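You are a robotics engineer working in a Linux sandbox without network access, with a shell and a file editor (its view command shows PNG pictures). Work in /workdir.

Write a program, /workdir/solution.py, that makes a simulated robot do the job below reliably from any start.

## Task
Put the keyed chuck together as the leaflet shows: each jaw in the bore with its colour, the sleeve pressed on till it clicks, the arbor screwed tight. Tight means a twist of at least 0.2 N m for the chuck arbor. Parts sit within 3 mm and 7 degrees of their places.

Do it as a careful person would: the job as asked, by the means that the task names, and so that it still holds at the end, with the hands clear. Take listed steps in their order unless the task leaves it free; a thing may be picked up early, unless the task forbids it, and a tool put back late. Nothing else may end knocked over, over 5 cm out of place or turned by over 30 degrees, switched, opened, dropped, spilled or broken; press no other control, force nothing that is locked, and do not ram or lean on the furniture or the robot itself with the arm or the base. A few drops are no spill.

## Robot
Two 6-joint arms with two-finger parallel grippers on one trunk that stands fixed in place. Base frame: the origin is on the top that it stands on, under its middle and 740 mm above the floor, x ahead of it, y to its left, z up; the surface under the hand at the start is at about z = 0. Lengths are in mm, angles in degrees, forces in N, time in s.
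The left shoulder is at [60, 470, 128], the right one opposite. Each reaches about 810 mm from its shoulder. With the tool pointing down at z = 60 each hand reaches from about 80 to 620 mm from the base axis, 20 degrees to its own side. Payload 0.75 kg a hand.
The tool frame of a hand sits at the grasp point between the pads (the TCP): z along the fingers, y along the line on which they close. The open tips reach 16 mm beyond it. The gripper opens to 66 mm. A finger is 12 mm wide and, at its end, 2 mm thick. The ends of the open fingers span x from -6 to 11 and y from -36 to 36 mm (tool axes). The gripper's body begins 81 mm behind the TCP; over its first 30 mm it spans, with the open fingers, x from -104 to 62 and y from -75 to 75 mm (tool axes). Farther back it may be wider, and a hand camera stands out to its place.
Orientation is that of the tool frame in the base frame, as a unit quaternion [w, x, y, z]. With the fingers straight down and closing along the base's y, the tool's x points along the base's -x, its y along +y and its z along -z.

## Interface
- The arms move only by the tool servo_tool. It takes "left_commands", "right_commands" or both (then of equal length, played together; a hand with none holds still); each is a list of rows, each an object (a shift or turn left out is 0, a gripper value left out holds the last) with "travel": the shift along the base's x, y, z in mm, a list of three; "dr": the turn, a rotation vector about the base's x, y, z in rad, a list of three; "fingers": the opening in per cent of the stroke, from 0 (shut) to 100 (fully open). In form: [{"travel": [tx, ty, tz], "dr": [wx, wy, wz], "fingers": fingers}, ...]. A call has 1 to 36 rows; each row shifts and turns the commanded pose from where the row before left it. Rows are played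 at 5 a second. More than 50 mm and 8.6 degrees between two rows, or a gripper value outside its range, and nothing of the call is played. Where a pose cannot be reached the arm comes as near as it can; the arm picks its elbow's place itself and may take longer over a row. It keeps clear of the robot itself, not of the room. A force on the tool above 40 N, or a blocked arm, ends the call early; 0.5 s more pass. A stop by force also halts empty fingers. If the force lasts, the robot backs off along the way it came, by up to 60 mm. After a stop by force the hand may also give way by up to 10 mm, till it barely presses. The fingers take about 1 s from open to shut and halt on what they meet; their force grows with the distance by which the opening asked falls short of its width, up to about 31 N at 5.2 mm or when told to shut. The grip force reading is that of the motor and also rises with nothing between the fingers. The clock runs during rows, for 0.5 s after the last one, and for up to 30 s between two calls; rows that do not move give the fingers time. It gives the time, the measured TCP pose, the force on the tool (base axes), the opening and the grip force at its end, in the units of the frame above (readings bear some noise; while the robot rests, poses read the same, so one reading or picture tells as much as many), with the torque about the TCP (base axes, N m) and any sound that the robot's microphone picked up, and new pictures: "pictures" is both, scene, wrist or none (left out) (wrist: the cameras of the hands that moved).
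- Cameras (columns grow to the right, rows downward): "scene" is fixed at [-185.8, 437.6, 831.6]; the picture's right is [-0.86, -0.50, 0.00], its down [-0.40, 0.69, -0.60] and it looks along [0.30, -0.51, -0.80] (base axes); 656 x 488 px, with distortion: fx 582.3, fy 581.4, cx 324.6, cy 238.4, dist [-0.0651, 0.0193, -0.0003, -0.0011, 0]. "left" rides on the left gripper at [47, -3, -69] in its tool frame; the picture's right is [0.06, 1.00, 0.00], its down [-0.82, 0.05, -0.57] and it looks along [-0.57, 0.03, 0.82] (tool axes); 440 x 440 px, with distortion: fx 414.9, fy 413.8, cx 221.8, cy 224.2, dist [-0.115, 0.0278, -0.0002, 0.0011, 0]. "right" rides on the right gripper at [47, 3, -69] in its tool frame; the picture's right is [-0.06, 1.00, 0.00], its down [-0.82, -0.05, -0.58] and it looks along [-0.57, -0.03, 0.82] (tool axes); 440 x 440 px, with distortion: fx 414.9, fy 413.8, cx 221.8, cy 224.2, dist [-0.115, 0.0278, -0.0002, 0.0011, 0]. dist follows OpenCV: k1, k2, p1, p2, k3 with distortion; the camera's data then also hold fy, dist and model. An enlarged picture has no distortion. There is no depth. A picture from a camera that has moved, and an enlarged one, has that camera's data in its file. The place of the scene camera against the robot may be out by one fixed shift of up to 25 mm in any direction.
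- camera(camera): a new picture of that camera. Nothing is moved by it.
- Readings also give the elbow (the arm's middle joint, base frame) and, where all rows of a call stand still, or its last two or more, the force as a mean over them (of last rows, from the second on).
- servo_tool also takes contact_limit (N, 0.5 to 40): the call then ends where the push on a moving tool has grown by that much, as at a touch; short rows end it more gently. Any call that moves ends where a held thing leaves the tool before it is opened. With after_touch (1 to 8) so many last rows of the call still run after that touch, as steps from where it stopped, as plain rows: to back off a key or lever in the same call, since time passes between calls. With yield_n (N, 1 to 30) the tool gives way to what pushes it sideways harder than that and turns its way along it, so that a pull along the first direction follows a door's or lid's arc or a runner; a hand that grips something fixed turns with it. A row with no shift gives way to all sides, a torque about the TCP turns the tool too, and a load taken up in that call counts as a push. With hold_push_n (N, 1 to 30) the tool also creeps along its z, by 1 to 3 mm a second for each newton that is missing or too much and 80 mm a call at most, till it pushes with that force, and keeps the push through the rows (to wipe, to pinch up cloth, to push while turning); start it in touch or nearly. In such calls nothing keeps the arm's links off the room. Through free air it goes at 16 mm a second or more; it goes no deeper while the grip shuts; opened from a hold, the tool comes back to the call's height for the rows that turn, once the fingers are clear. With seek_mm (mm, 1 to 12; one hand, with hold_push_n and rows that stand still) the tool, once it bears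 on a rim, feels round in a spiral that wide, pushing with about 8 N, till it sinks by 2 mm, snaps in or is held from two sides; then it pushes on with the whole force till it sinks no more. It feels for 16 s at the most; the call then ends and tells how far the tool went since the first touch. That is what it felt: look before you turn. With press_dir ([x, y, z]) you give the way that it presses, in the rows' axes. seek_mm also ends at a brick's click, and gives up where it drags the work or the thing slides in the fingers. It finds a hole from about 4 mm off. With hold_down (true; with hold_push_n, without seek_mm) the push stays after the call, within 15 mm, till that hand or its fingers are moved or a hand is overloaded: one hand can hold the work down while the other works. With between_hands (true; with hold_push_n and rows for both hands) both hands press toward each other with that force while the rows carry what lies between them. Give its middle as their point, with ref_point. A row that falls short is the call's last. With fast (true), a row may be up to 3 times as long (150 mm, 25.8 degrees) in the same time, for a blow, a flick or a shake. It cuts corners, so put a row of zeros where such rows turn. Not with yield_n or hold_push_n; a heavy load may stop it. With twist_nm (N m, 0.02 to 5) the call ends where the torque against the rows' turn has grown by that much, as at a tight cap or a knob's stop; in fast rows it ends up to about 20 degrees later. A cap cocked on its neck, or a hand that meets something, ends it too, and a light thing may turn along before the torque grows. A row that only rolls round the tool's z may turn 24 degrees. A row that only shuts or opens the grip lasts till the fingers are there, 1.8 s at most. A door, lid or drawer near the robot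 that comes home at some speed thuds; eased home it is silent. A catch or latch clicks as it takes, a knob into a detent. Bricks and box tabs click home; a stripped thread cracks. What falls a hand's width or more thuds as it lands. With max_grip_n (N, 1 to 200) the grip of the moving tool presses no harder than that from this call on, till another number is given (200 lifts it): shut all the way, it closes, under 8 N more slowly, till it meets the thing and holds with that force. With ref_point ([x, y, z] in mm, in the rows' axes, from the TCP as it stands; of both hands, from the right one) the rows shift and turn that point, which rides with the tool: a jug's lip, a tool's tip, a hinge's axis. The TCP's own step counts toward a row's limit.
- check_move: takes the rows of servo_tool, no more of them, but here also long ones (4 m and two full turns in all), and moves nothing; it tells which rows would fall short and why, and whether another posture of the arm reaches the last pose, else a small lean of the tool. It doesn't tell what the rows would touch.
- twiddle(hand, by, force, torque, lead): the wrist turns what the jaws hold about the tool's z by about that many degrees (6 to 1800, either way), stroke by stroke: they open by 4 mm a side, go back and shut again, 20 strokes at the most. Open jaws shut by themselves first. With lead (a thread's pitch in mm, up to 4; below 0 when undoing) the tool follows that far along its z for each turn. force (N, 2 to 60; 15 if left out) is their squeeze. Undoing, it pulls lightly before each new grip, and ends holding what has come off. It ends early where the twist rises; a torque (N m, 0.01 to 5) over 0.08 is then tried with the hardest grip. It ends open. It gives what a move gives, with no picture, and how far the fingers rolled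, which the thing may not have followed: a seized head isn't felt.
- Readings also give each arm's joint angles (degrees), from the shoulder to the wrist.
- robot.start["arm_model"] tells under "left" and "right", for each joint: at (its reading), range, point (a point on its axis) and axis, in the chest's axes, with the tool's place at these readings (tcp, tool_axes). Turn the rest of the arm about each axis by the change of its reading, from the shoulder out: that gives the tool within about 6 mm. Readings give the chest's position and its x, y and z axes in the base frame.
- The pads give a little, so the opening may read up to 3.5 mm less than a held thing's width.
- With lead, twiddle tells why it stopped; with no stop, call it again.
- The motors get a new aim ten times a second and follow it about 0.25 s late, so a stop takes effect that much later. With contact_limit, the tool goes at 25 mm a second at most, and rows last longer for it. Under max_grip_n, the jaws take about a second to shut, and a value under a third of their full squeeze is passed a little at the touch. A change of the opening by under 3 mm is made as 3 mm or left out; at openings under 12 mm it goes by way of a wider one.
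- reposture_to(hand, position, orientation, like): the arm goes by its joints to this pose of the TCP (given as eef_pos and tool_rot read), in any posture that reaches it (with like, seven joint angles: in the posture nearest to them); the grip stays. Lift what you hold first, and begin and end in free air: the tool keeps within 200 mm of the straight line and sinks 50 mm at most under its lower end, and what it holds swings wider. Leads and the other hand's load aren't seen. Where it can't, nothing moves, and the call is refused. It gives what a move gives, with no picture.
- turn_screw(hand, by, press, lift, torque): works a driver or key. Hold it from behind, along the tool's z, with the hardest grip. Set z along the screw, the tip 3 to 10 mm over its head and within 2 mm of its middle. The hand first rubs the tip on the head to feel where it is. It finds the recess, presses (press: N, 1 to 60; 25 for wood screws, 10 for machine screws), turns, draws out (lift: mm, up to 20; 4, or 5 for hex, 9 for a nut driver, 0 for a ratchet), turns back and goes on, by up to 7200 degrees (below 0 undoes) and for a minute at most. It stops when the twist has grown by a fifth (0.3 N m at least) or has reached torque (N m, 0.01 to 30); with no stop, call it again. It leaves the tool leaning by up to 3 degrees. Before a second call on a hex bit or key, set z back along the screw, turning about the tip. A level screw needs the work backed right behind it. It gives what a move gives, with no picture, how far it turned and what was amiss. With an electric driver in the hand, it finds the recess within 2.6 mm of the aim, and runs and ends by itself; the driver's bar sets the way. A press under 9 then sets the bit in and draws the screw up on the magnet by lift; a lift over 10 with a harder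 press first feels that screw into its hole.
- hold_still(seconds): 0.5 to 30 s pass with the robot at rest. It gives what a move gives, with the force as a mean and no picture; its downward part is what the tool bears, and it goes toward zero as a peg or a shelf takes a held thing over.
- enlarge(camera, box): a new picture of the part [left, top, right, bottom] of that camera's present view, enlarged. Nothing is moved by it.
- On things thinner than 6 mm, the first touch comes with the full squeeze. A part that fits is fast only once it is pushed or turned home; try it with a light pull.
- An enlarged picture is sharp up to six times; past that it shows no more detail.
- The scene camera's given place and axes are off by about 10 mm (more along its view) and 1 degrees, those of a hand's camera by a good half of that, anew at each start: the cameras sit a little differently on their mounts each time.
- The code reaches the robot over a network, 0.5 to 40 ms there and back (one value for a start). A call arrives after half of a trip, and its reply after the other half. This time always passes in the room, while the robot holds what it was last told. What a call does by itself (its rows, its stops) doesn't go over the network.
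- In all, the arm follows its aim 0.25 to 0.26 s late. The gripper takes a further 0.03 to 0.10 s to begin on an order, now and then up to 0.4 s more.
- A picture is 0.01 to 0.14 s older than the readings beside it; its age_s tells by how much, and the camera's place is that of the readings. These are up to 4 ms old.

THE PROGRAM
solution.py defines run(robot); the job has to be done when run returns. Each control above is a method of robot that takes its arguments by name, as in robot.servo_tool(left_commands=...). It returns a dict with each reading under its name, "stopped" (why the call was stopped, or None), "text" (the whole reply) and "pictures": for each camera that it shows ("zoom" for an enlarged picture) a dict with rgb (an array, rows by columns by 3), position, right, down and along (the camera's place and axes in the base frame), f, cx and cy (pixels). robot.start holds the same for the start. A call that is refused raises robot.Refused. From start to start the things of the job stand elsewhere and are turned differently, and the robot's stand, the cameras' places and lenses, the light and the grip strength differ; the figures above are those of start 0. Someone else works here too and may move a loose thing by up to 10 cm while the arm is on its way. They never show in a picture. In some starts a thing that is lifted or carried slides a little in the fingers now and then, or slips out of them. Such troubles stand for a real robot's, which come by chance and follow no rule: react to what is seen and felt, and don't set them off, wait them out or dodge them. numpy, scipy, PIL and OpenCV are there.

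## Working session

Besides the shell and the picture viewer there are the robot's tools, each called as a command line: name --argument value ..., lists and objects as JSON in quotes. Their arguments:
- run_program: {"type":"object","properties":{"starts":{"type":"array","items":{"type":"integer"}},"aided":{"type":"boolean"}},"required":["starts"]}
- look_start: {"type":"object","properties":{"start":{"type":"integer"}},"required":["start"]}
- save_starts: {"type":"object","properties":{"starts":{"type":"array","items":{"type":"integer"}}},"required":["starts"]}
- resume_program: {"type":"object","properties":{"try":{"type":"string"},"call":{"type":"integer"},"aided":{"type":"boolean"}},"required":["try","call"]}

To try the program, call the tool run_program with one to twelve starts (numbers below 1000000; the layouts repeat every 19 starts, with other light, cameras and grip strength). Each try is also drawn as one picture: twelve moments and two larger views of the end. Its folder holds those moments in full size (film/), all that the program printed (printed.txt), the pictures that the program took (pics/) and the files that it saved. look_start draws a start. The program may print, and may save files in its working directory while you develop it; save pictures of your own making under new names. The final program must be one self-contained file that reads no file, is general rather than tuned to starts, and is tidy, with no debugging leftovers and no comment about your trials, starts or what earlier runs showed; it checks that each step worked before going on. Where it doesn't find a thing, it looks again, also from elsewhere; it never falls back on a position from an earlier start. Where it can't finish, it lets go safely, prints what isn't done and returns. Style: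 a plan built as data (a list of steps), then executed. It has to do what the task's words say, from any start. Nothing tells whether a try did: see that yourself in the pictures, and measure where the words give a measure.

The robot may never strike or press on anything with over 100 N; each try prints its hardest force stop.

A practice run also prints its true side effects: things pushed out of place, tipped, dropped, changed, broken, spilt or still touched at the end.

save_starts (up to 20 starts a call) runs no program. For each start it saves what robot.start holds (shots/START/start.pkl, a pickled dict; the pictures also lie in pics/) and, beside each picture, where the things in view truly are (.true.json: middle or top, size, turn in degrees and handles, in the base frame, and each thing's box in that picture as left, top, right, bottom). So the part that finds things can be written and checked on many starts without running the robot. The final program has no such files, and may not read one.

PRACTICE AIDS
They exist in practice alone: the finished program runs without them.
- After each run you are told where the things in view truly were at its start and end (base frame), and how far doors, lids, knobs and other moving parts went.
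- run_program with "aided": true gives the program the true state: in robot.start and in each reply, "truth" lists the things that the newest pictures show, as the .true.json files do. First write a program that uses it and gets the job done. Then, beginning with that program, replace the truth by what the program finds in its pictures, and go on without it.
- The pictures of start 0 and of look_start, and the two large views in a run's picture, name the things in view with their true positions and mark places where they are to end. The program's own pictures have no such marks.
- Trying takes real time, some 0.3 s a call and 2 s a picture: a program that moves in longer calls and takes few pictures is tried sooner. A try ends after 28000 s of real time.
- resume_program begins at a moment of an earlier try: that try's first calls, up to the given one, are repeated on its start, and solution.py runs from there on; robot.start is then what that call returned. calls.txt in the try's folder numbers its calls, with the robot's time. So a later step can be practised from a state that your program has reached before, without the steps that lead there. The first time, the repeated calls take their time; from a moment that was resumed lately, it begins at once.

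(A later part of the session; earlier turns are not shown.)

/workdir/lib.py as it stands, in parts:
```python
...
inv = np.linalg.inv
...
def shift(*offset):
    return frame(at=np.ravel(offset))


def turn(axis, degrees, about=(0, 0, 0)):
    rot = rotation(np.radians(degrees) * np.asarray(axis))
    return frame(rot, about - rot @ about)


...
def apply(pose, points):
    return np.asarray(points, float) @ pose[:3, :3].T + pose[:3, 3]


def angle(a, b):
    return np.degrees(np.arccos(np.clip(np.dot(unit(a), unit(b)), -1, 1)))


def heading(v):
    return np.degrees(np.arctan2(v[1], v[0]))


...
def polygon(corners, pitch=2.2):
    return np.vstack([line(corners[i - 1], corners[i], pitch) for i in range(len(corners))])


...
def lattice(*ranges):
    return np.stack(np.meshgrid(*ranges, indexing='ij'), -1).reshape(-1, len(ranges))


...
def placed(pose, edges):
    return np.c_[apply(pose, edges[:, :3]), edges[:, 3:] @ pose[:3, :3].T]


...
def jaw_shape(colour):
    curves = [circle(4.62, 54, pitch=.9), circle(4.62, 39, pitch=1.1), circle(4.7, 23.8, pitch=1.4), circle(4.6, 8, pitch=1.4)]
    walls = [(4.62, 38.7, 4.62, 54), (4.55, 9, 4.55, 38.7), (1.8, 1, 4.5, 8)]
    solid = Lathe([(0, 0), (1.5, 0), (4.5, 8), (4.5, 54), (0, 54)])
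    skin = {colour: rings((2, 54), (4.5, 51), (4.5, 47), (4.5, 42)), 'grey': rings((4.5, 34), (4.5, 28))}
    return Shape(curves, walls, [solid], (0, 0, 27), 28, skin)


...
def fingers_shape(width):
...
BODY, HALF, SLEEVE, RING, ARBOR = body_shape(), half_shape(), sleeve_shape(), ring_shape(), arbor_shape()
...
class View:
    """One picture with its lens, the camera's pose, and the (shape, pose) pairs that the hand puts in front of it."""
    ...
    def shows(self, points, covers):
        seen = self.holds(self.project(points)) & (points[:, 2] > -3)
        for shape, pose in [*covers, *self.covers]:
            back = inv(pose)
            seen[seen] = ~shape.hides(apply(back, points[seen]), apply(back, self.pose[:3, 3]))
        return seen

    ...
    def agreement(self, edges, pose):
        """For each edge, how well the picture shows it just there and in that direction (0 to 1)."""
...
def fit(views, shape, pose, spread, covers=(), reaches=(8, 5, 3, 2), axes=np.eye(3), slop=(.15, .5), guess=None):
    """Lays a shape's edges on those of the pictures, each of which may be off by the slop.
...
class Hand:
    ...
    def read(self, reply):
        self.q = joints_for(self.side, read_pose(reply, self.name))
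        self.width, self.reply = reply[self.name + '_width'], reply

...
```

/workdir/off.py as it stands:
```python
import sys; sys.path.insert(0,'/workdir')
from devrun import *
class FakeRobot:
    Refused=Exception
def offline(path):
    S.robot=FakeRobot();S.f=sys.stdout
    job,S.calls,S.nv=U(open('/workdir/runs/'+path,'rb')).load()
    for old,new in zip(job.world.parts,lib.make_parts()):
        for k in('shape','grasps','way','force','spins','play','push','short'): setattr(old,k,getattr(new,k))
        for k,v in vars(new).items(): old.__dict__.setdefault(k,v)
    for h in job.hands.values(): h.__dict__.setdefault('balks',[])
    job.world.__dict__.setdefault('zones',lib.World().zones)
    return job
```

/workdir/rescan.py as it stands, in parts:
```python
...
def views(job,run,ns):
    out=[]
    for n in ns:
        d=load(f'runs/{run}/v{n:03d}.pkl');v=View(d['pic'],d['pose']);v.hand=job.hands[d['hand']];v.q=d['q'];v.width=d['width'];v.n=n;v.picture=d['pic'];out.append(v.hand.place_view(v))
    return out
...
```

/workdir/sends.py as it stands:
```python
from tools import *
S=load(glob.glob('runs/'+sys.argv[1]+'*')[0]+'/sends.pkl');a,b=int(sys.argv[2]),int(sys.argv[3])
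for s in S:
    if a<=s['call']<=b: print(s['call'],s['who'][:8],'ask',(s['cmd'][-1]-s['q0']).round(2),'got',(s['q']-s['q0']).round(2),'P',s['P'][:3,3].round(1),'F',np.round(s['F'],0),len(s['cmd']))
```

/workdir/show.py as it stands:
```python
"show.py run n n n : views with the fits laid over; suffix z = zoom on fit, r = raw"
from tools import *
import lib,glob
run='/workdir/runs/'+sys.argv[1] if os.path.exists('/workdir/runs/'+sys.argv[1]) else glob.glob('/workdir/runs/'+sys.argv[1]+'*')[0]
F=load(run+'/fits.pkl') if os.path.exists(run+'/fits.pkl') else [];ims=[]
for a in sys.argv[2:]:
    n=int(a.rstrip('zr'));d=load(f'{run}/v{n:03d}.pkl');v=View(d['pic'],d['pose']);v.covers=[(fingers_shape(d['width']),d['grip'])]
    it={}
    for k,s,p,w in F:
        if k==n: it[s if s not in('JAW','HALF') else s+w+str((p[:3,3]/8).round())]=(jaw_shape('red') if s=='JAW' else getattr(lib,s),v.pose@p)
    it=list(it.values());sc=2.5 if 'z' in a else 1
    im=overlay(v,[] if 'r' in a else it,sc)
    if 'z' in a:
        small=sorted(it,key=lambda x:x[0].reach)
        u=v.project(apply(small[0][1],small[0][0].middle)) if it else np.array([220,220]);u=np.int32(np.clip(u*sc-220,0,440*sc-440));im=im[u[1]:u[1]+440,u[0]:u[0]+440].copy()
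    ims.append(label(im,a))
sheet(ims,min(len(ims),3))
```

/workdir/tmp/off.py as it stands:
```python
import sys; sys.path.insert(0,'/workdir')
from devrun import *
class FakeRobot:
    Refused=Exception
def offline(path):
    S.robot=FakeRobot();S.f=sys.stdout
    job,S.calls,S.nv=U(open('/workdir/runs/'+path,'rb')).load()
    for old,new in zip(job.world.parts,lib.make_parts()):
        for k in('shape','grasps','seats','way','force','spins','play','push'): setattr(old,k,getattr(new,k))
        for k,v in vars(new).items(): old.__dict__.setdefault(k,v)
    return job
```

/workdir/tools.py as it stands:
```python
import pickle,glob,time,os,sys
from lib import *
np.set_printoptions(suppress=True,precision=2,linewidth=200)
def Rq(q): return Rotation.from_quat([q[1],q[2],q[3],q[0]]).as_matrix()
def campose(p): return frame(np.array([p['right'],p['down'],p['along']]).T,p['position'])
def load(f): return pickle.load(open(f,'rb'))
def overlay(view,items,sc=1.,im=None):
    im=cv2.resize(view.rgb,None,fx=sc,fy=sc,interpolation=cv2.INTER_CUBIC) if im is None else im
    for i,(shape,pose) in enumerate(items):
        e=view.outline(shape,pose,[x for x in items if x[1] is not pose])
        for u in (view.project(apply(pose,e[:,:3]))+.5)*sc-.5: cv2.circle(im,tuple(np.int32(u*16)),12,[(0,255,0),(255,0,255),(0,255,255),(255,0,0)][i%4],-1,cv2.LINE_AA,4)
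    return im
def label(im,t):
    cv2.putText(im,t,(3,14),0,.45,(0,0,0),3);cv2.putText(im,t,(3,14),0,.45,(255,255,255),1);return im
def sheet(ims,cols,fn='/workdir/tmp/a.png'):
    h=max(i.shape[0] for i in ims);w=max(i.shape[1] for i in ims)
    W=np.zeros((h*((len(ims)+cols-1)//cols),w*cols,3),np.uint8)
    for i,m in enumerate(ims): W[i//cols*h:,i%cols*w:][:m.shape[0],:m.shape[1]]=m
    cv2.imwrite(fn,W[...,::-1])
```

```bash
cd /workdir && grep -n 'see_body BODY\|ASTRAY\|squeezed\|orbit\|!!' runs/048_start8/out.txt | awk -F: '$1>742 && $1<1056' | cut -c1-150 | uniq -w 52; python sends.py 048_start8 286 294 | cut -c1-170
```

```text
747:[282 617s]    fit see_body BODY v[91] sh0.72 p0.98 n374 d[-0.2 -0.2  0. ] r[-0.1  0.2  0. ]
748:[282 617s]    fit see_body BODY v[91] sh0.72 p0.98 n373 d[-0.2 -0.1 -0. ] r[-0.   0.1  0. ]
749:[284 622s]    fit see_body BODY v[92] sh0.68 p0.98 n376 d[-0.   0.2  0.4] r[-0.1 -0.2 -0.2]
750:[284 622s]    fit see_body BODY v[92] sh0.67 p0.98 n375 d[-0.   0.1  0.1] r[-0. -0. -0.]
825:[284 622s]    ASTRAY first nut half 2.43 1.13 [-2.1 -1.2 61.2] t1@59 x179 true [-15.  -1.  67.] y-180 t0 [13.6  0.7 67. ] y-2 t0
826:[284 622s]    ASTRAY second nut half 1.39 1.53 [ 1.   1.  61.3] t1@122 x-1 true [-15.  -1.  67.] y-180 t0 [13.6  0.7 67. ] y-2 t0
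828:[284 622s]    orbit left [152.   39.6  79.3] lean25@-19 y71 .. [152.   39.6  79.3] lean25@-19 y71
830:[287 632s]    fit see_body BODY v[93] sh0.71 p0.98 n273 d[0.3 0.4 0.5] r[ 0.3 -0.1  0.1]
831:[287 632s]    fit see_body BODY v[93] sh0.68 p0.98 n272 d[0.2 0.2 0.2] r[ 0.1 -0.   0. ]
833:[291 640s]   !! stopped in row 1 (left hand): the held thing left the tool; the commanded pose is now the measured one
836:[295 645s]    fit see_body BODY v[94] sh0.76 p0.98 n373 d[-0.  -0.1  0.4] r[-0.2 -0.1  0. ]
837:[295 645s]    fit see_body BODY v[94] sh0.75 p0.98 n375 d[ 0.  -0.1  0.1] r[-0.  -0.1  0. ]
838:[297 649s]    fit see_body BODY v[95] sh0.68 p0.90 n350 d[-0.5 -0.  -0.1] r[ 0.2  0.  -0.3]
839:[297 649s]    fit see_body BODY v[95] sh0.68 p0.91 n353 d[-0.3 -0.   0. ] r[ 0.  0. -0.]
914:[297 649s]    ASTRAY first nut half 6.44 12.36 [-1.1  4.  61.8] t2@-85 x167 true [-13.6   2.9  67. ] y-173 t0 [11.1 -1.3 67. ] y-2 t0
915:[297 649s]    ASTRAY second nut half 2.28 3.22 [-1.5 -1.1 60.6] t3@131 x-2 true [-13.6   2.9  67. ] y-173 t0 [11.1 -1.3 67. ] y-2 t0
917:[297 649s]    orbit right [150.6  34.9  78.2] lean35@-60 y30 .. [151.4  35.5  78.2] lean35@-53 y37
919:[301 665s]    fit see_body BODY v[96] sh0.75 p0.67 n331 d[ 0.9 -0.2 -1. ] r[ 0.3 -0.3 -0.2]
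920:[301 665s]    fit see_body BODY v[96] sh0.71 p0.70 n333 d[ 0.1 -0.2 -0.2] r[-0.   0.1  0. ]
922:[304 672s]    squeezed 48.40 9.60 [151.8  35.5  77.5] lean35@-59 y30 q [ 69.  23.  96.  40.  44. 103.]
925:[310 681s]    fit see_body BODY v[97] sh0.78 p0.98 n406 d[-0.   0.4  0.2] r[ 0.1  0.2 -0.1]
926:[310 681s]    fit see_body BODY v[97] sh0.79 p0.98 n398 d[-0.   0.2  0.1] r[ 0.  0. -0.]
927:[312 685s]    fit see_body BODY v[98] sh0.81 p0.88 n355 d[-0.5  0.4 -0.1] r[ 0.  -0.1  0.1]
928:[312 685s]    fit see_body BODY v[98] sh0.81 p0.89 n358 d[-0.2  0.2 -0.1] r[ 0. -0.  0.]
1003:[312 685s]    ASTRAY first nut half 5.09 4.29 [-1.2  4.2 61.7] t2@-79 x176 true [-13.6   2.9  67. ] y-172 t0 [10.3 -0.7 67. ] y1 t0
1004:[312 685s]    ASTRAY second nut half 3.06 2.17 [-1.4 -2.2 60.1] t2@-124 x1 true [-13.6   2.9  67. ] y-172 t0 [10.3 -0.7 67. ] y1 t0
1006:[312 685s]    orbit left [151.   43.3  79.7] lean20@31 y121 .. [151.   43.3  79.7] lean20@31 y121
1008:[316 703s]    fit see_body BODY v[99] sh0.75 p0.98 n314 d[0.  0.2 0.7] r[0.1 0.  0. ]
1009:[316 703s]    fit see_body BODY v[99] sh0.74 p0.98 n311 d[0.  0.2 0.3] r[0. 0. 0.]
1013:[323 714s]    fit see_body BODY v[100] sh0.70 p0.18 n354 d[-0.4 -0.1 -0.5] r[-0.3  0.3  0.2]
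1014:[323 714s]    fit see_body BODY v[100] sh0.67 p0.18 n347 d[-0.1 -0.  -0.1] r[-0.1  0.1 -0. ]
1015:[325 718s]    fit see_body BODY v[101] sh0.69 p0.98 n375 d[-0.  -0.3 -0.5] r[ 0.  -0.1  0.3]
1016:[325 718s]    fit see_body BODY v[101] sh0.68 p0.98 n371 d[ 0.  -0.2 -0.2] r[ 0. -0.  0.]
288 come_to ask [ 0.92 -0.18  4.82  0.41 -4.67 -0.49] got [ 0.82 -0.13  5.04  0.5  -5.09 -0.43] P [157.8  43.4  73.7] F [ 2. -4.  0.] 11
289 settle ask [ 0.   -0.18  0.    0.    0.19 -0.17] got [ 0.05 -0.07  0.01 -0.09  0.6  -0.2 ] P [157.   45.3  74.7] F [ 1. -0. -2.] 4
290 settle ask [ 0.    0.    0.    0.16 -0.43  0.  ] got [-0.04 -0.    0.    0.4  -0.57  0.03] P [156.8  43.   74.5] F [ 4. -7.  0.] 4
293 withdraw ask [-1.12  0.11 -5.58 -0.29  5.53  0.73] got [-1.09 -0.03 -5.16 -0.33  5.34  0.7 ] P [169.6  40.4 101.4] F [-5. 12. -3.] 8
294 go ask [  3.27 -16.35  20.62  -0.5  -16.25 -19.02] got [  3.36 -16.04  20.36  -0.81 -16.41 -18.78] P [136.7  69.  118.3] F [ 1. -2. -2.] 9
```

```bash
cd /workdir && python show.py 048_start8 91r 93r 94r 95r 99r 101r
```

```text
(no output)
```

View /workdir/tmp/a.png

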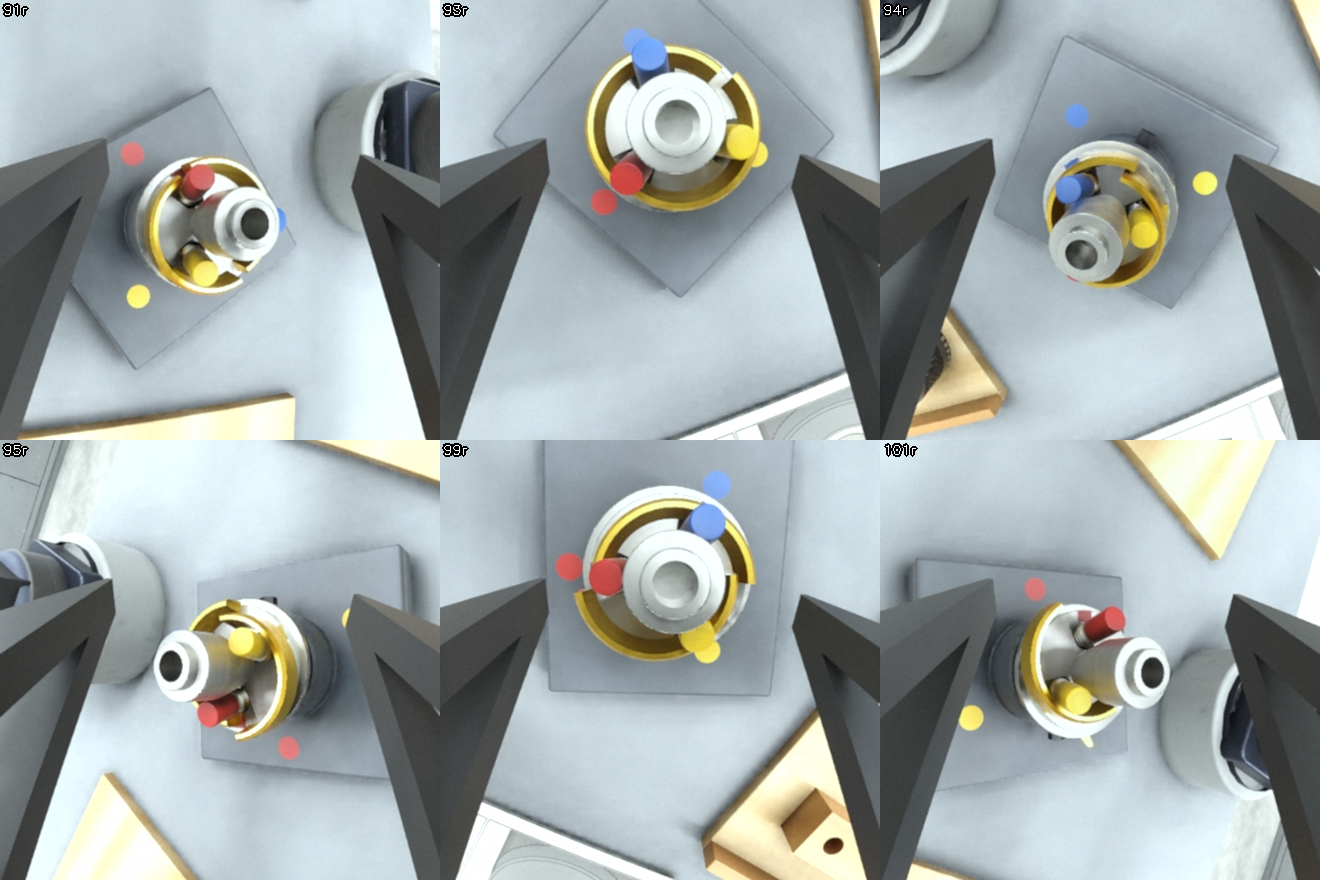

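```bash
cd /workdir && cat > an24.py <<'E'
from rescan import *
D=[]
for run in sorted(glob.glob('runs/04[68]_*')):
    run=run[5:];L=open(f'runs/{run}/out.txt').read().split('\n')
    cks=sorted(int(f.split('_')[-1][:-4]) for f in glob.glob(f'runs/{run}/ck_[0-9]*.pkl'))
    for i,l in enumerate(L):
        if 'inspect first nut half second' in l:
            call=int(l[1:].split()[0]);ns=sorted({int(x) for m in L[i:i+7] for x in re.findall(r'v\[(\d+)\]',m)})[:2]
            job=offline(f'{run}/ck_{min(c for c in cks if c>call)}.pkl');w=job.world;vs=views(job,run,ns)
            T=load(f'runs/{run}/v{ns[1]:03d}.pkl')['truth'];b=tr('chuck body',T)[0];tp=[]
            for t in tr('split nut',T):
                c=apply(turn(Z,-b['yaw']),np.array(t['centre'])-np.r_[b['centre'][:2],0]);y=t['yaw']-b['yaw']
                if c[2]>60: tp.append(shift(c[0],c[1],62)@turn(Z,y)@shift(-12.3,0,0))
            if len(tp)==2: D.append(dict(run=run,ns=ns,v=[(v.picture,v.pose,v.grip,v.width) for v in vs],body=w.body,tp=tp,jaws=[w.body@p.seat for p in w.parts[:3]]))
pickle.dump(D,open('tmp/nut.pkl','wb'));print(len(D))
E
python an24.py; cat > an25.py <<'E'
from tools import *
D=load('tmp/nut.pkl');rng=np.random.default_rng(0);J=jaw_shape('red')
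ENDS=np.vstack([placed(turn(Z,s*88.4),polygon([(19.4,0,0),(24.5,0,0),(24.5,0,8.3),(23.6,0,10),(21.9,0,10)],.7)) for s in(1,-1)])
def yaw_scores(vs,pose,covers,yaws):
    out=[]
    for a in yaws:
        p=pose@turn(Z,a);s=0
        for v in vs:
            e=ENDS[v.shows(apply(p,ENDS[:,:3]),[(HALF,p),*covers(a)])]
            if len(e): s+=(v.agreement(e,p)-.2).sum()
        out.append(s)
    return np.array(out)
E1,E2,E3=[],[],[]
for d in D:
    vs=[]
    for pic,pose,grip,width in d['v']:
        v=View(pic,pose);v.covers=[(fingers_shape(width),grip)];vs.append(v)
    B=d['body'];cov=[(BODY,B)]+[(J,p) for p in d['jaws']];P=[B@p for p in d['tp']];F=[];line_=''
    for k in(0,1):
        g=P[k]@shift(*rng.normal(0,.8,2),0)@turn(Z,rng.normal(0,2))
        ms=[fit(vs,HALF,g@o,((.2,.2,4),(2.5,2.5,.15)),cov+[(HALF,P[1-k])],(5,3,2)) for o in [shift(x,y,0) for x,y in lattice((-1.5,1.5),(-1.5,1.5))]]
        F.append(max(ms,key=quality).pose)
    off=[inv(P[k])@F[k] for k in(0,1)];E1+=[heading(o[:3,0]) for o in off]
    rel=(F[0]-F[1]-P[0]+P[1])[:3,3]@P[0][:3,:3];E3.append(rel[:2])
    yaws=np.arange(-14,14.1,1);G=[F[k]@turn(Z,-heading(off[k][:3,0])) for k in(0,1)]
    S=[yaw_scores(vs,G[k],lambda a:cov+[(HALF,G[1-k]@turn(Z,a))],yaws) for k in(0,1)];T=S[0]+S[1]
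    E2.append(yaws[T.argmax()]);rival=T[np.abs(yaws-E2[-1])>3].max()
    print(d['run'],d['ns'],'gape',((P[0]-P[1])[:3,3]@P[0][:3,:3])[:2].round(1),'err',rel[:2].round(1),'fit',np.round(E1[-2:]),'scan',[int(yaws[s.argmax()]) for s in S],E2[-1],T.max().round(),rival.round())
print(np.std(E1),np.std(E2),np.mean(E3,0),np.std(E3,0))
E
python an25.py
```

```text
34
046_start1 [93, 94] gape [ 2.3 -1.8] err [-0.3  1.3] fit [0. 2.] scan [0, 8] 0.0 31.0 21.0
046_start1 [96, 97] gape [0.8 1.8] err [-0.6 -0.2] fit [-0.  1.] scan [0, 0] 0.0 70.0 14.0
046_start1 [120, 121] gape [-0.9 -0.3] err [-0.2  0.8] fit [-0.  0.] scan [0, 0] 0.0 44.0 13.0
046_start1 [123, 124] gape [-1.5  0.1] err [-0.1 -0.1] fit [1. 1.] scan [2, 2] 2.0 46.0 38.0
046_start1 [126, 127] gape [-0.4 -0.7] err [-3.2  0.4] fit [-1.  1.] scan [-5, 7] 1.0 13.0 13.0
046_start2 [88, 89] gape [4.5 0.1] err [1.  0.6] fit [-0.  1.] scan [-2, 11] -2.0 38.0 18.0
046_start2 [91, 92] gape [-0.9 -0.1] err [-1.4  1.6] fit [1. 0.] scan [1, 13] 13.0 24.0 13.0
046_start2 [94, 95] gape [-1.6 -0.2] err [-0.  0.] fit [1. 1.] scan [1, 0] 0.0 30.0 19.0
046_start3 [88, 89] gape [2.8 0.7] err [-0.6 -0.4] fit [-0.  0.] scan [0, 0] 0.0 78.0 38.0
046_start3 [91, 92] gape [-0.4 -0. ] err [-1.9 -0.4] fit [2. 1.] scan [4, 1] 1.0 25.0 13.0
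046_start4 [83, 84] gape [4.5 3.5] err [-0.4  1. ] fit [4. 1.] scan [0, 1] 0.0 42.0 5.0
046_start4 [86, 87] gape [ 0.8 -1.6] err [-1.2 -0.7] fit [0. 0.] scan [-1, 3] 0.0 36.0 25.0
046_start5 [83, 84] gape [1.9 0.2] err [-0.9  0.6] fit [3. 2.] scan [1, 1] 1.0 57.0 24.0
046_start5 [88, 89] gape [1.9 0.2] err [-0.1  0.6] fit [ 1. -0.] scan [1, 10] 1.0 46.0 42.0
046_start5 [91, 92] gape [-0.1  0.8] err [-0.7  0.3] fit [0. 1.] scan [4, 3] 4.0 42.0 27.0
046_start6 [119, 120] gape [4.8 0.1] err [0.2 1.5] fit [-1.  0.] scan [-1, -5] -1.0 36.0 16.0
046_start6 [122, 123] gape [-0.1 -0.8] err [-0.9  0.8] fit [-2. -1.] scan [-2, 0] 0.0 29.0 19.0
048_start10 [93, 94] gape [ 2.6 -1.2] err [ 0.7 -0.4] fit [1. 1.] scan [1, 1] 1.0 57.0 21.0
048_start10 [96, 97] gape [-0.2  2. ] err [-0.8 -0.1] fit [-2.  1.] scan [-3, 1] 0.0 35.0 17.0
048_start10 [99, 100] gape [ 0.4 -0.5] err [0.9 1.1] fit [3. 2.] scan [2, 3] 3.0 57.0 29.0
048_start11 [114, 115] gape [2.4 0. ] err [-0.8  0.7] fit [ 0. -2.] scan [6, -2] 0.0 43.0 32.0
048_start11 [117, 118] gape [ 0.2 -0.3] err [-1.4  0.3] fit [-1. -0.] scan [-10, -9] -9.0 53.0 40.0
048_start12 [83, 84] gape [5.6 2.1] err [-1.3 -0.2] fit [1. 0.] scan [-2, -1] -1.0 35.0 28.0
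048_start12 [86, 87] gape [-0.6  1.3] err [-1.5 -1.3] fit [0. 2.] scan [0, -1] -1.0 34.0 16.0
048_start12 [89, 90] gape [-0.6  1.1] err [0.7 1.4] fit [-4. -1.] scan [1, -7] 0.0 40.0 32.0
048_start7 [88, 89] gape [ 6.1 -0.8] err [-1.5  1.2] fit [-0. -1.] scan [0, 1] 0.0 55.0 17.0
048_start7 [91, 92] gape [-0.9  0.1] err [-0.4  0.5] fit [-1. -1.] scan [6, 3] -1.0 15.0 9.0
048_start8 [91, 92] gape [4.  2.2] err [1.3 0.1] fit [ 0. -3.] scan [1, -3] -3.0 43.0 31.0
048_start8 [94, 95] gape [-0.4 -5.2] err [-1.6  0.2] fit [-0.  1.] scan [-1, 1] 0.0 46.0 8.0
048_start8 [97, 98] gape [-1.3 -5.4] err [-0.6  0.2] fit [-1.  0.] scan [1, 0] 0.0 57.0 5.0
048_start8 [178, 179] gape [6.  1.4] err [-1.3 -0.4] fit [1. 0.] scan [1, 0] 1.0 57.0 28.0
048_start8 [181, 182] gape [-0.7 -0.2] err [-2.6  2.7] fit [-0. -2.] scan [0, 14] 0.0 34.0 25.0
048_start9 [104, 105] gape [ 1.9 -1.6] err [ 0.  -0.2] fit [ 1. -0.] scan [1, 0] 1.0 57.0 19.0
048_start9 [107, 108] gape [-1.3 -0.2] err [-0.  -0.1] fit [-1.  1.] scan [5, 2] 2.0 50.0 41.0
1.3211796328327694 2.980472780127271 [-0.63  0.39] [0.97 0.77]
```

```bash
cd /workdir && python - <<'E'
s=open('an24.py').read()
s=s.replace("[:2]\n            job","[:2]\n            if not any('grip_nut' in m for m in L[i:i+90] if m.startswith(f'[{call+4} ') or m.startswith(f'[{call+5} ')): continue\n            ns=[ns[1]+1,ns[1]]\n            job").replace('nut.pkl','nut2.pkl')
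open('an24b.py','w').write(s)
s=open('an25.py').read().replace('nut.pkl','nut2.pkl').replace("print(d['run'],d['ns'],","print(d['run'],d['ns'],angle(vs[0].pose[:3,2],-Z).round(),")
open('an25b.py','w').write(s)
E
python an24b.py; python an25b.py
```

```text
20
046_start1 [95, 94] 6.0 gape [ 2.3 -1.8] err [0.2 1.3] fit [-0.  1.] scan [0, 1] 0.0 27.0 14.0
046_start1 [122, 121] 2.0 gape [-0.9 -0.3] err [-0.4  0.6] fit [0. 0.] scan [0, 1] 0.0 32.0 -0.0
046_start1 [125, 124] 2.0 gape [-1.5  0.1] err [0.2 1.2] fit [-0.  1.] scan [-1, 1] 1.0 9.0 4.0
046_start2 [90, 89] 20.0 gape [4.5 0.1] err [-0.7  0.5] fit [ 0. -1.] scan [0, -1] 0.0 48.0 -4.0
046_start2 [93, 92] 20.0 gape [-0.9 -0.1] err [-0.3  0.1] fit [ 0. -0.] scan [1, 0] 0.0 10.0 3.0
046_start3 [90, 89] 5.0 gape [2.8 0.7] err [0.9 1.9] fit [-1.  2.] scan [0, 2] 0.0 45.0 15.0
046_start4 [85, 84] 35.0 gape [4.5 3.5] err [-0.6  0. ] fit [0. 1.] scan [0, 1] 0.0 55.0 30.0
046_start5 [90, 89] 6.0 gape [1.9 0.2] err [-1.6 -0.4] fit [1. 4.] scan [1, 4] 1.0 24.0 7.0
046_start6 [121, 120] 55.0 gape [4.8 0.1] err [-1.1  0.5] fit [-1.  3.] scan [-1, -14] -1.0 33.0 1.0
048_start10 [95, 94] 15.0 gape [ 2.6 -1.2] err [-0.6  0.5] fit [-0.  1.] scan [-1, 1] 0.0 35.0 18.0
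048_start10 [98, 97] 11.0 gape [-0.2  2. ] err [-1.2  1.3] fit [-0. -3.] scan [6, 2] 2.0 25.0 12.0
048_start11 [116, 115] 50.0 gape [2.4 0. ] err [-1.4  0.2] fit [ 0. -0.] scan [0, 0] 0.0 49.0 14.0
048_start12 [85, 84] 20.0 gape [5.6 2.1] err [-0.1  0.6] fit [1. 1.] scan [1, 1] 1.0 57.0 6.0
048_start12 [88, 87] 16.0 gape [-0.6  1.3] err [-0.9  0.8] fit [-0. -1.] scan [0, -1] -1.0 29.0 1.0
048_start7 [90, 89] 2.0 gape [ 6.1 -0.8] err [-1.1  0.6] fit [-0.  1.] scan [0, -1] 0.0 69.0 10.0
048_start8 [93, 92] 11.0 gape [4.  2.2] err [-1.4 -0.1] fit [-1.  2.] scan [-1, 2] 2.0 27.0 1.0
048_start8 [96, 95] 2.0 gape [-0.4 -5.2] err [-3.   0.7] fit [-2.  3.] scan [4, 2] 4.0 42.0 5.0
048_start8 [99, 98] 15.0 gape [-1.3 -5.4] err [-0.6 -0.1] fit [ 1. -0.] scan [1, 0] 0.0 29.0 -9.0
048_start8 [180, 179] 2.0 gape [6.  1.4] err [-1.3  0.1] fit [1. 0.] scan [1, 0] 0.0 15.0 1.0
048_start9 [106, 105] 15.0 gape [ 1.9 -1.6] err [-1.6  0.2] fit [3. 3.] scan [2, -3] -3.0 44.0 23.0
1.3893455742646186 1.3453624047073711 [-0.83  0.52] [0.82 0.56]
```

```bash
cd /workdir && sed -n 1041,1100p runs/048_start7/out.txt | cut -c1-130 | awk '!/fit_hold/ || c++%16<2'; sed -n 405,417p runs/048_start8/out.txt | cut -c1-170; python sends.py 048_start8 184 194 | cut -c1-170; sed -n 586,600p runs/048_start11/out.txt | cut -c1-170;  sed -n 640,664p runs/048_start11/out.txt | grep -v fit_hold| cut -c1-170
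```

```text
[332 732s]    MOVE 5.1 right [  97.6 -230.6   33.7] lean30@19 y109 w 32 rest None from [  92.6 -232.4   17. ] t0@6 x-81
[332 732s] pick right back ring   cpu213
[335 737s]    fit pick RING v[108] sh0.86 p0.65 n154 d[-0.1  0.1 -1.9] r[-0.  0. -0.]
[336 739s]    settle [1.4 0.3 0.7] -> [1.4 0.3 0.7] 0.5deg in 0
[338 743s]    settle [-1.6  0.2  0.4] -> [ 0.3 -0.1  0.5] 0.4deg in 1
[339 744s]    squeezed 30.40 33.10 [  97.2 -230.4   31.4] lean30@20 y109 q [ 63.   7. 129.  23.  68.  30.]
[341 746s]    fit fit_hold RING v[109] sh0.72 p0.78 n127 d[0.8 0.2 1. ] r[ 0.3 -0.7  0. ]
[341 746s]    fit fit_hold RING v[109] sh0.78 p0.68 n147 d[ 0.5  0.1 -0.9] r[-1.3  3.7 -0. ]
[341 746s] lower right back ring cpu215
[341 746s] draw_back right cpu215
[343 751s]    fit fit_hold RING v[110] sh0.73 p0.64 n144 d[ 0.  -0.1 -1. ] r[ 0.1  3.2 -0. ]
[343 751s]    fit fit_hold RING v[110] sh0.74 p0.68 n144 d[-0.1 -0.1 -0.3] r[ 0.   1.2 -0. ]
[343 751s]    fit see_body BODY v[110] sh0.79 p0.96 n227 d[ 0.   0.1 -1.4] r[-0.2 -0.2 -0. ]
[343 751s]    fit see_body BODY v[110] sh0.74 p0.96 n233 d[ 0.1  0.  -0.3] r[-0.1 -0.1 -0. ]
[344 754s]    settle [-0.8  0.4  0.5] -> [-0.8  0.4  0.5] 0.3deg in 0
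[345 754s]    fit fit_hold RING v[111] sh0.72 p0.46 n139 d[0.3 0.1 0.5] r[-0.2 -4.7  0. ]
[345 754s]    fit fit_hold RING v[111] sh0.80 p0.49 n143 d[0.2 0.1 0.6] r[0.  0.6 0. ]
[345 754s]    fit see_body BODY v[111] sh0.71 p0.50 n143 d[ 0.3  0.1 -0.3] r[ 0.  -0.2  0. ]
[345 754s]    fit see_body BODY v[111] sh0.71 p0.50 n141 d[ 0.2  0.  -0.2] r[ 0.  -0.1  0. ]
[345 754s] draw_back right cpu219
[345 754s] TROUBLE the back ring cannot be fitted as it is held
[345 754s] recover cpu219
[347 758s] draw_back right cpu219
[347 758s] put_away right cpu219
[179 391s]    nut yaw 0.00
[179 391s] fetch first nut half cpu130
[179 391s] locate first nut half cpu130
[183 401s]    found HALF 0.60 [ 77. 290.  14.] t0;
[183 401s]    found HALF 0.79 [ 77. 292.  13.] t1;
[183 401s]    MOVE 10.5 left [ 67.1 288.   27.5] lean15@13 y-77 w 49 rest None from [ 65.1 287.3   8.8] t0@23 x22
[183 401s] pick left first nut half   cpu135
[186 413s]    fit pick HALF v[65] sh0.84 p0.51 n141 d[-0.5 -0.5 -0.8] r[ 0.2 -0.2 -0.1]
[188 417s]    settle [ 1.5 -1.4  2.5] -> [-0.1  0.4 -1.3] 0.6deg in 1
[190 420s]    settle [-0.4 -1.5  0.7] -> [ 0.   0.1 -0.1] 0.9deg in 1
[191 425s]    squeezed 3.10 13.90 [ 66.6 287.4  27.5] lean16@13 y-77 q [  72.  -17.  152.   20.   49. -110.]
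[193 430s] TROUBLE the fingers did not close properly on the first nut half
[193 430s] recover cpu135
184 go ask [  16.75  -28.84   18.8   -13.46  -27.48 -183.78] got [  16.53  -28.96   18.31  -13.59  -27.29 -183.91] P [ 75.1 289.9  58.3] F [-1.  0.  2.] 32
187 pick ask [ 1.95  3.01  2.16  0.99 -4.96  0.03] got [ 2.16  3.75  2.23  1.12 -4.99  0.28] P [ 67.1 291.9  37.3] F [ 0. -5. -4.] 8
188 settle ask [-0.33 -0.83  0.    0.    0.   -0.39] got [-0.11 -1.39  0.09 -0.19 -0.13 -0.2 ] P [ 68.6 290.3  41. ] F [ 0. -4.  0.] 4
189 pick ask [ 1.02  3.27  1.2   1.28 -3.87 -0.77] got [ 0.74  3.34  1.34  1.28 -3.75 -1.1 ] P [ 65.2 291.3  25.6] F [ 1. -4. -4.] 7
190 settle ask [-0.61  0.    0.    1.01  0.   -1.1 ] got [-0.59 -0.07  0.04  1.08 -0.08 -1.11] P [ 64.8 289.8  26.3] F [-0. -0. -3.] 4
193 withdraw ask [-2.52 -5.25 -3.09 -2.44  8.5   1.3 ] got [-2.5  -5.46 -3.11 -2.41  8.3   1.28] P [ 73.5 290.7  56.4] F [-0.  2.  2.] 12
194 recover ask [0. 0. 0. 0. 0. 0.] got [ 0.04  0.07  0.09  0.1   0.01 -0.15] P [ 72.9 291.2  55.9] F [-1.  3. -0.] 1
[227 522s] STEP second nut half real600
[227 522s] CHECKPOINT 227
[227 522s] install  cpu178
[227 522s] fetch second nut half cpu178
[227 522s] locate second nut half cpu178
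[231 535s]    found HALF 0.39 [ 44. 247.  10.] t17;
[231 535s]    found HALF 0.40 [ 46. 248.  12.] t160;
[235 546s]    found HALF 0.15 [224. 206.  17.] t88;
[235 546s]    found HALF 0.23 [232. 203.   9.] t93; 0.17 [220. 173.   9.] t96;
[235 546s] scan left    cpu189
[259 580s]    found HALF 0.53 [ 44. 247.  11.] t19; 0.19 [235. 312.  16.] t85; 0.14 [188. 305.  13.] t167;
[263 599s]    found HALF 0.60 [ 44. 247.  12.] t20;
[263 599s]    found HALF 0.61 [ 44. 247.  12.] t20;
[263 599s]    MOVE 17.6 left [ 51.6 254.5  29.9] lean34@-16 y91 w 3.80 rest [302.5 380.    0. ] t0@-117 x180 from [ 48.4 237.3   4.6] t20@-112 x108
[263 599s] pick left second nut half   cpu219
[290 660s]    MOVE 4.0 left [304.7 379.4  19.3] lean22@2 y92 w 49 rest None from [304.3 379.4  -0.1] t0@-172 x-178
[290 660s] pick left second nut half   cpu228
[293 670s]    fit pick HALF v[101] sh0.82 p0.53 n174 d[ 0.3 -0.1 -0.8] r[ 0.1  0.6 -0.3]
[294 673s]    settle [-1.3 -0.3 -0.1] -> [-1.3 -0.3 -0.1] 0.1deg in 0
[295 675s]    settle [-0.3 -0.4 -0.3] -> [-0.3 -0.4 -0.3] 0.2deg in 0
[296 676s]    squeezed 47.70 10.10 [305.5 379.8  18.7] lean23@2 y92 q [ 14.  11. 123.   8.  67.  13.]
[298 678s] lower left second nut half cpu230
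[298 678s] draw_back left cpu230
[298 678s] TROUBLE no free way for the left arm
[298 678s] recover cpu231
[299 682s] draw_back left cpu231
```

```bash
cd /workdir; ls; wc -l src/*.py
```

```text
__pycache__
an1.py
an10.py
an11.py
an12.py
an13.py
an14.py
an15.py
an16.py
an17.py
an18.py
an19.py
an2.py
an20.py
an21.py
an22.py
an23.py
an24.py
an24b.py
an25.py
an25b.py
an3.py
an4.py
an5.py
an6.py
an7.py
an8.py
an9.py
build.py
dev.py
devrun.py
ed.py
full.py
geo1.py
geo2.py
geo3.py
geo4.py
geo5.py
geo6.py
held.py
lib.py
mont.py
o
off.py
pics
plan19.py
pp
rescan.py
runs
s
sends.py
shots
show.py
solution.py
src
start0
survey.py
t.py
t2.py
t3.py
tmp
tools.py
    92 src/a_base.py
   242 src/b_shapes.py
   284 src/c_vision.py
   153 src/d_model.py
   119 src/e_find.py
   184 src/f_hand.py
   410 src/g_world.py
   663 src/h_job.py
  2147 total
```

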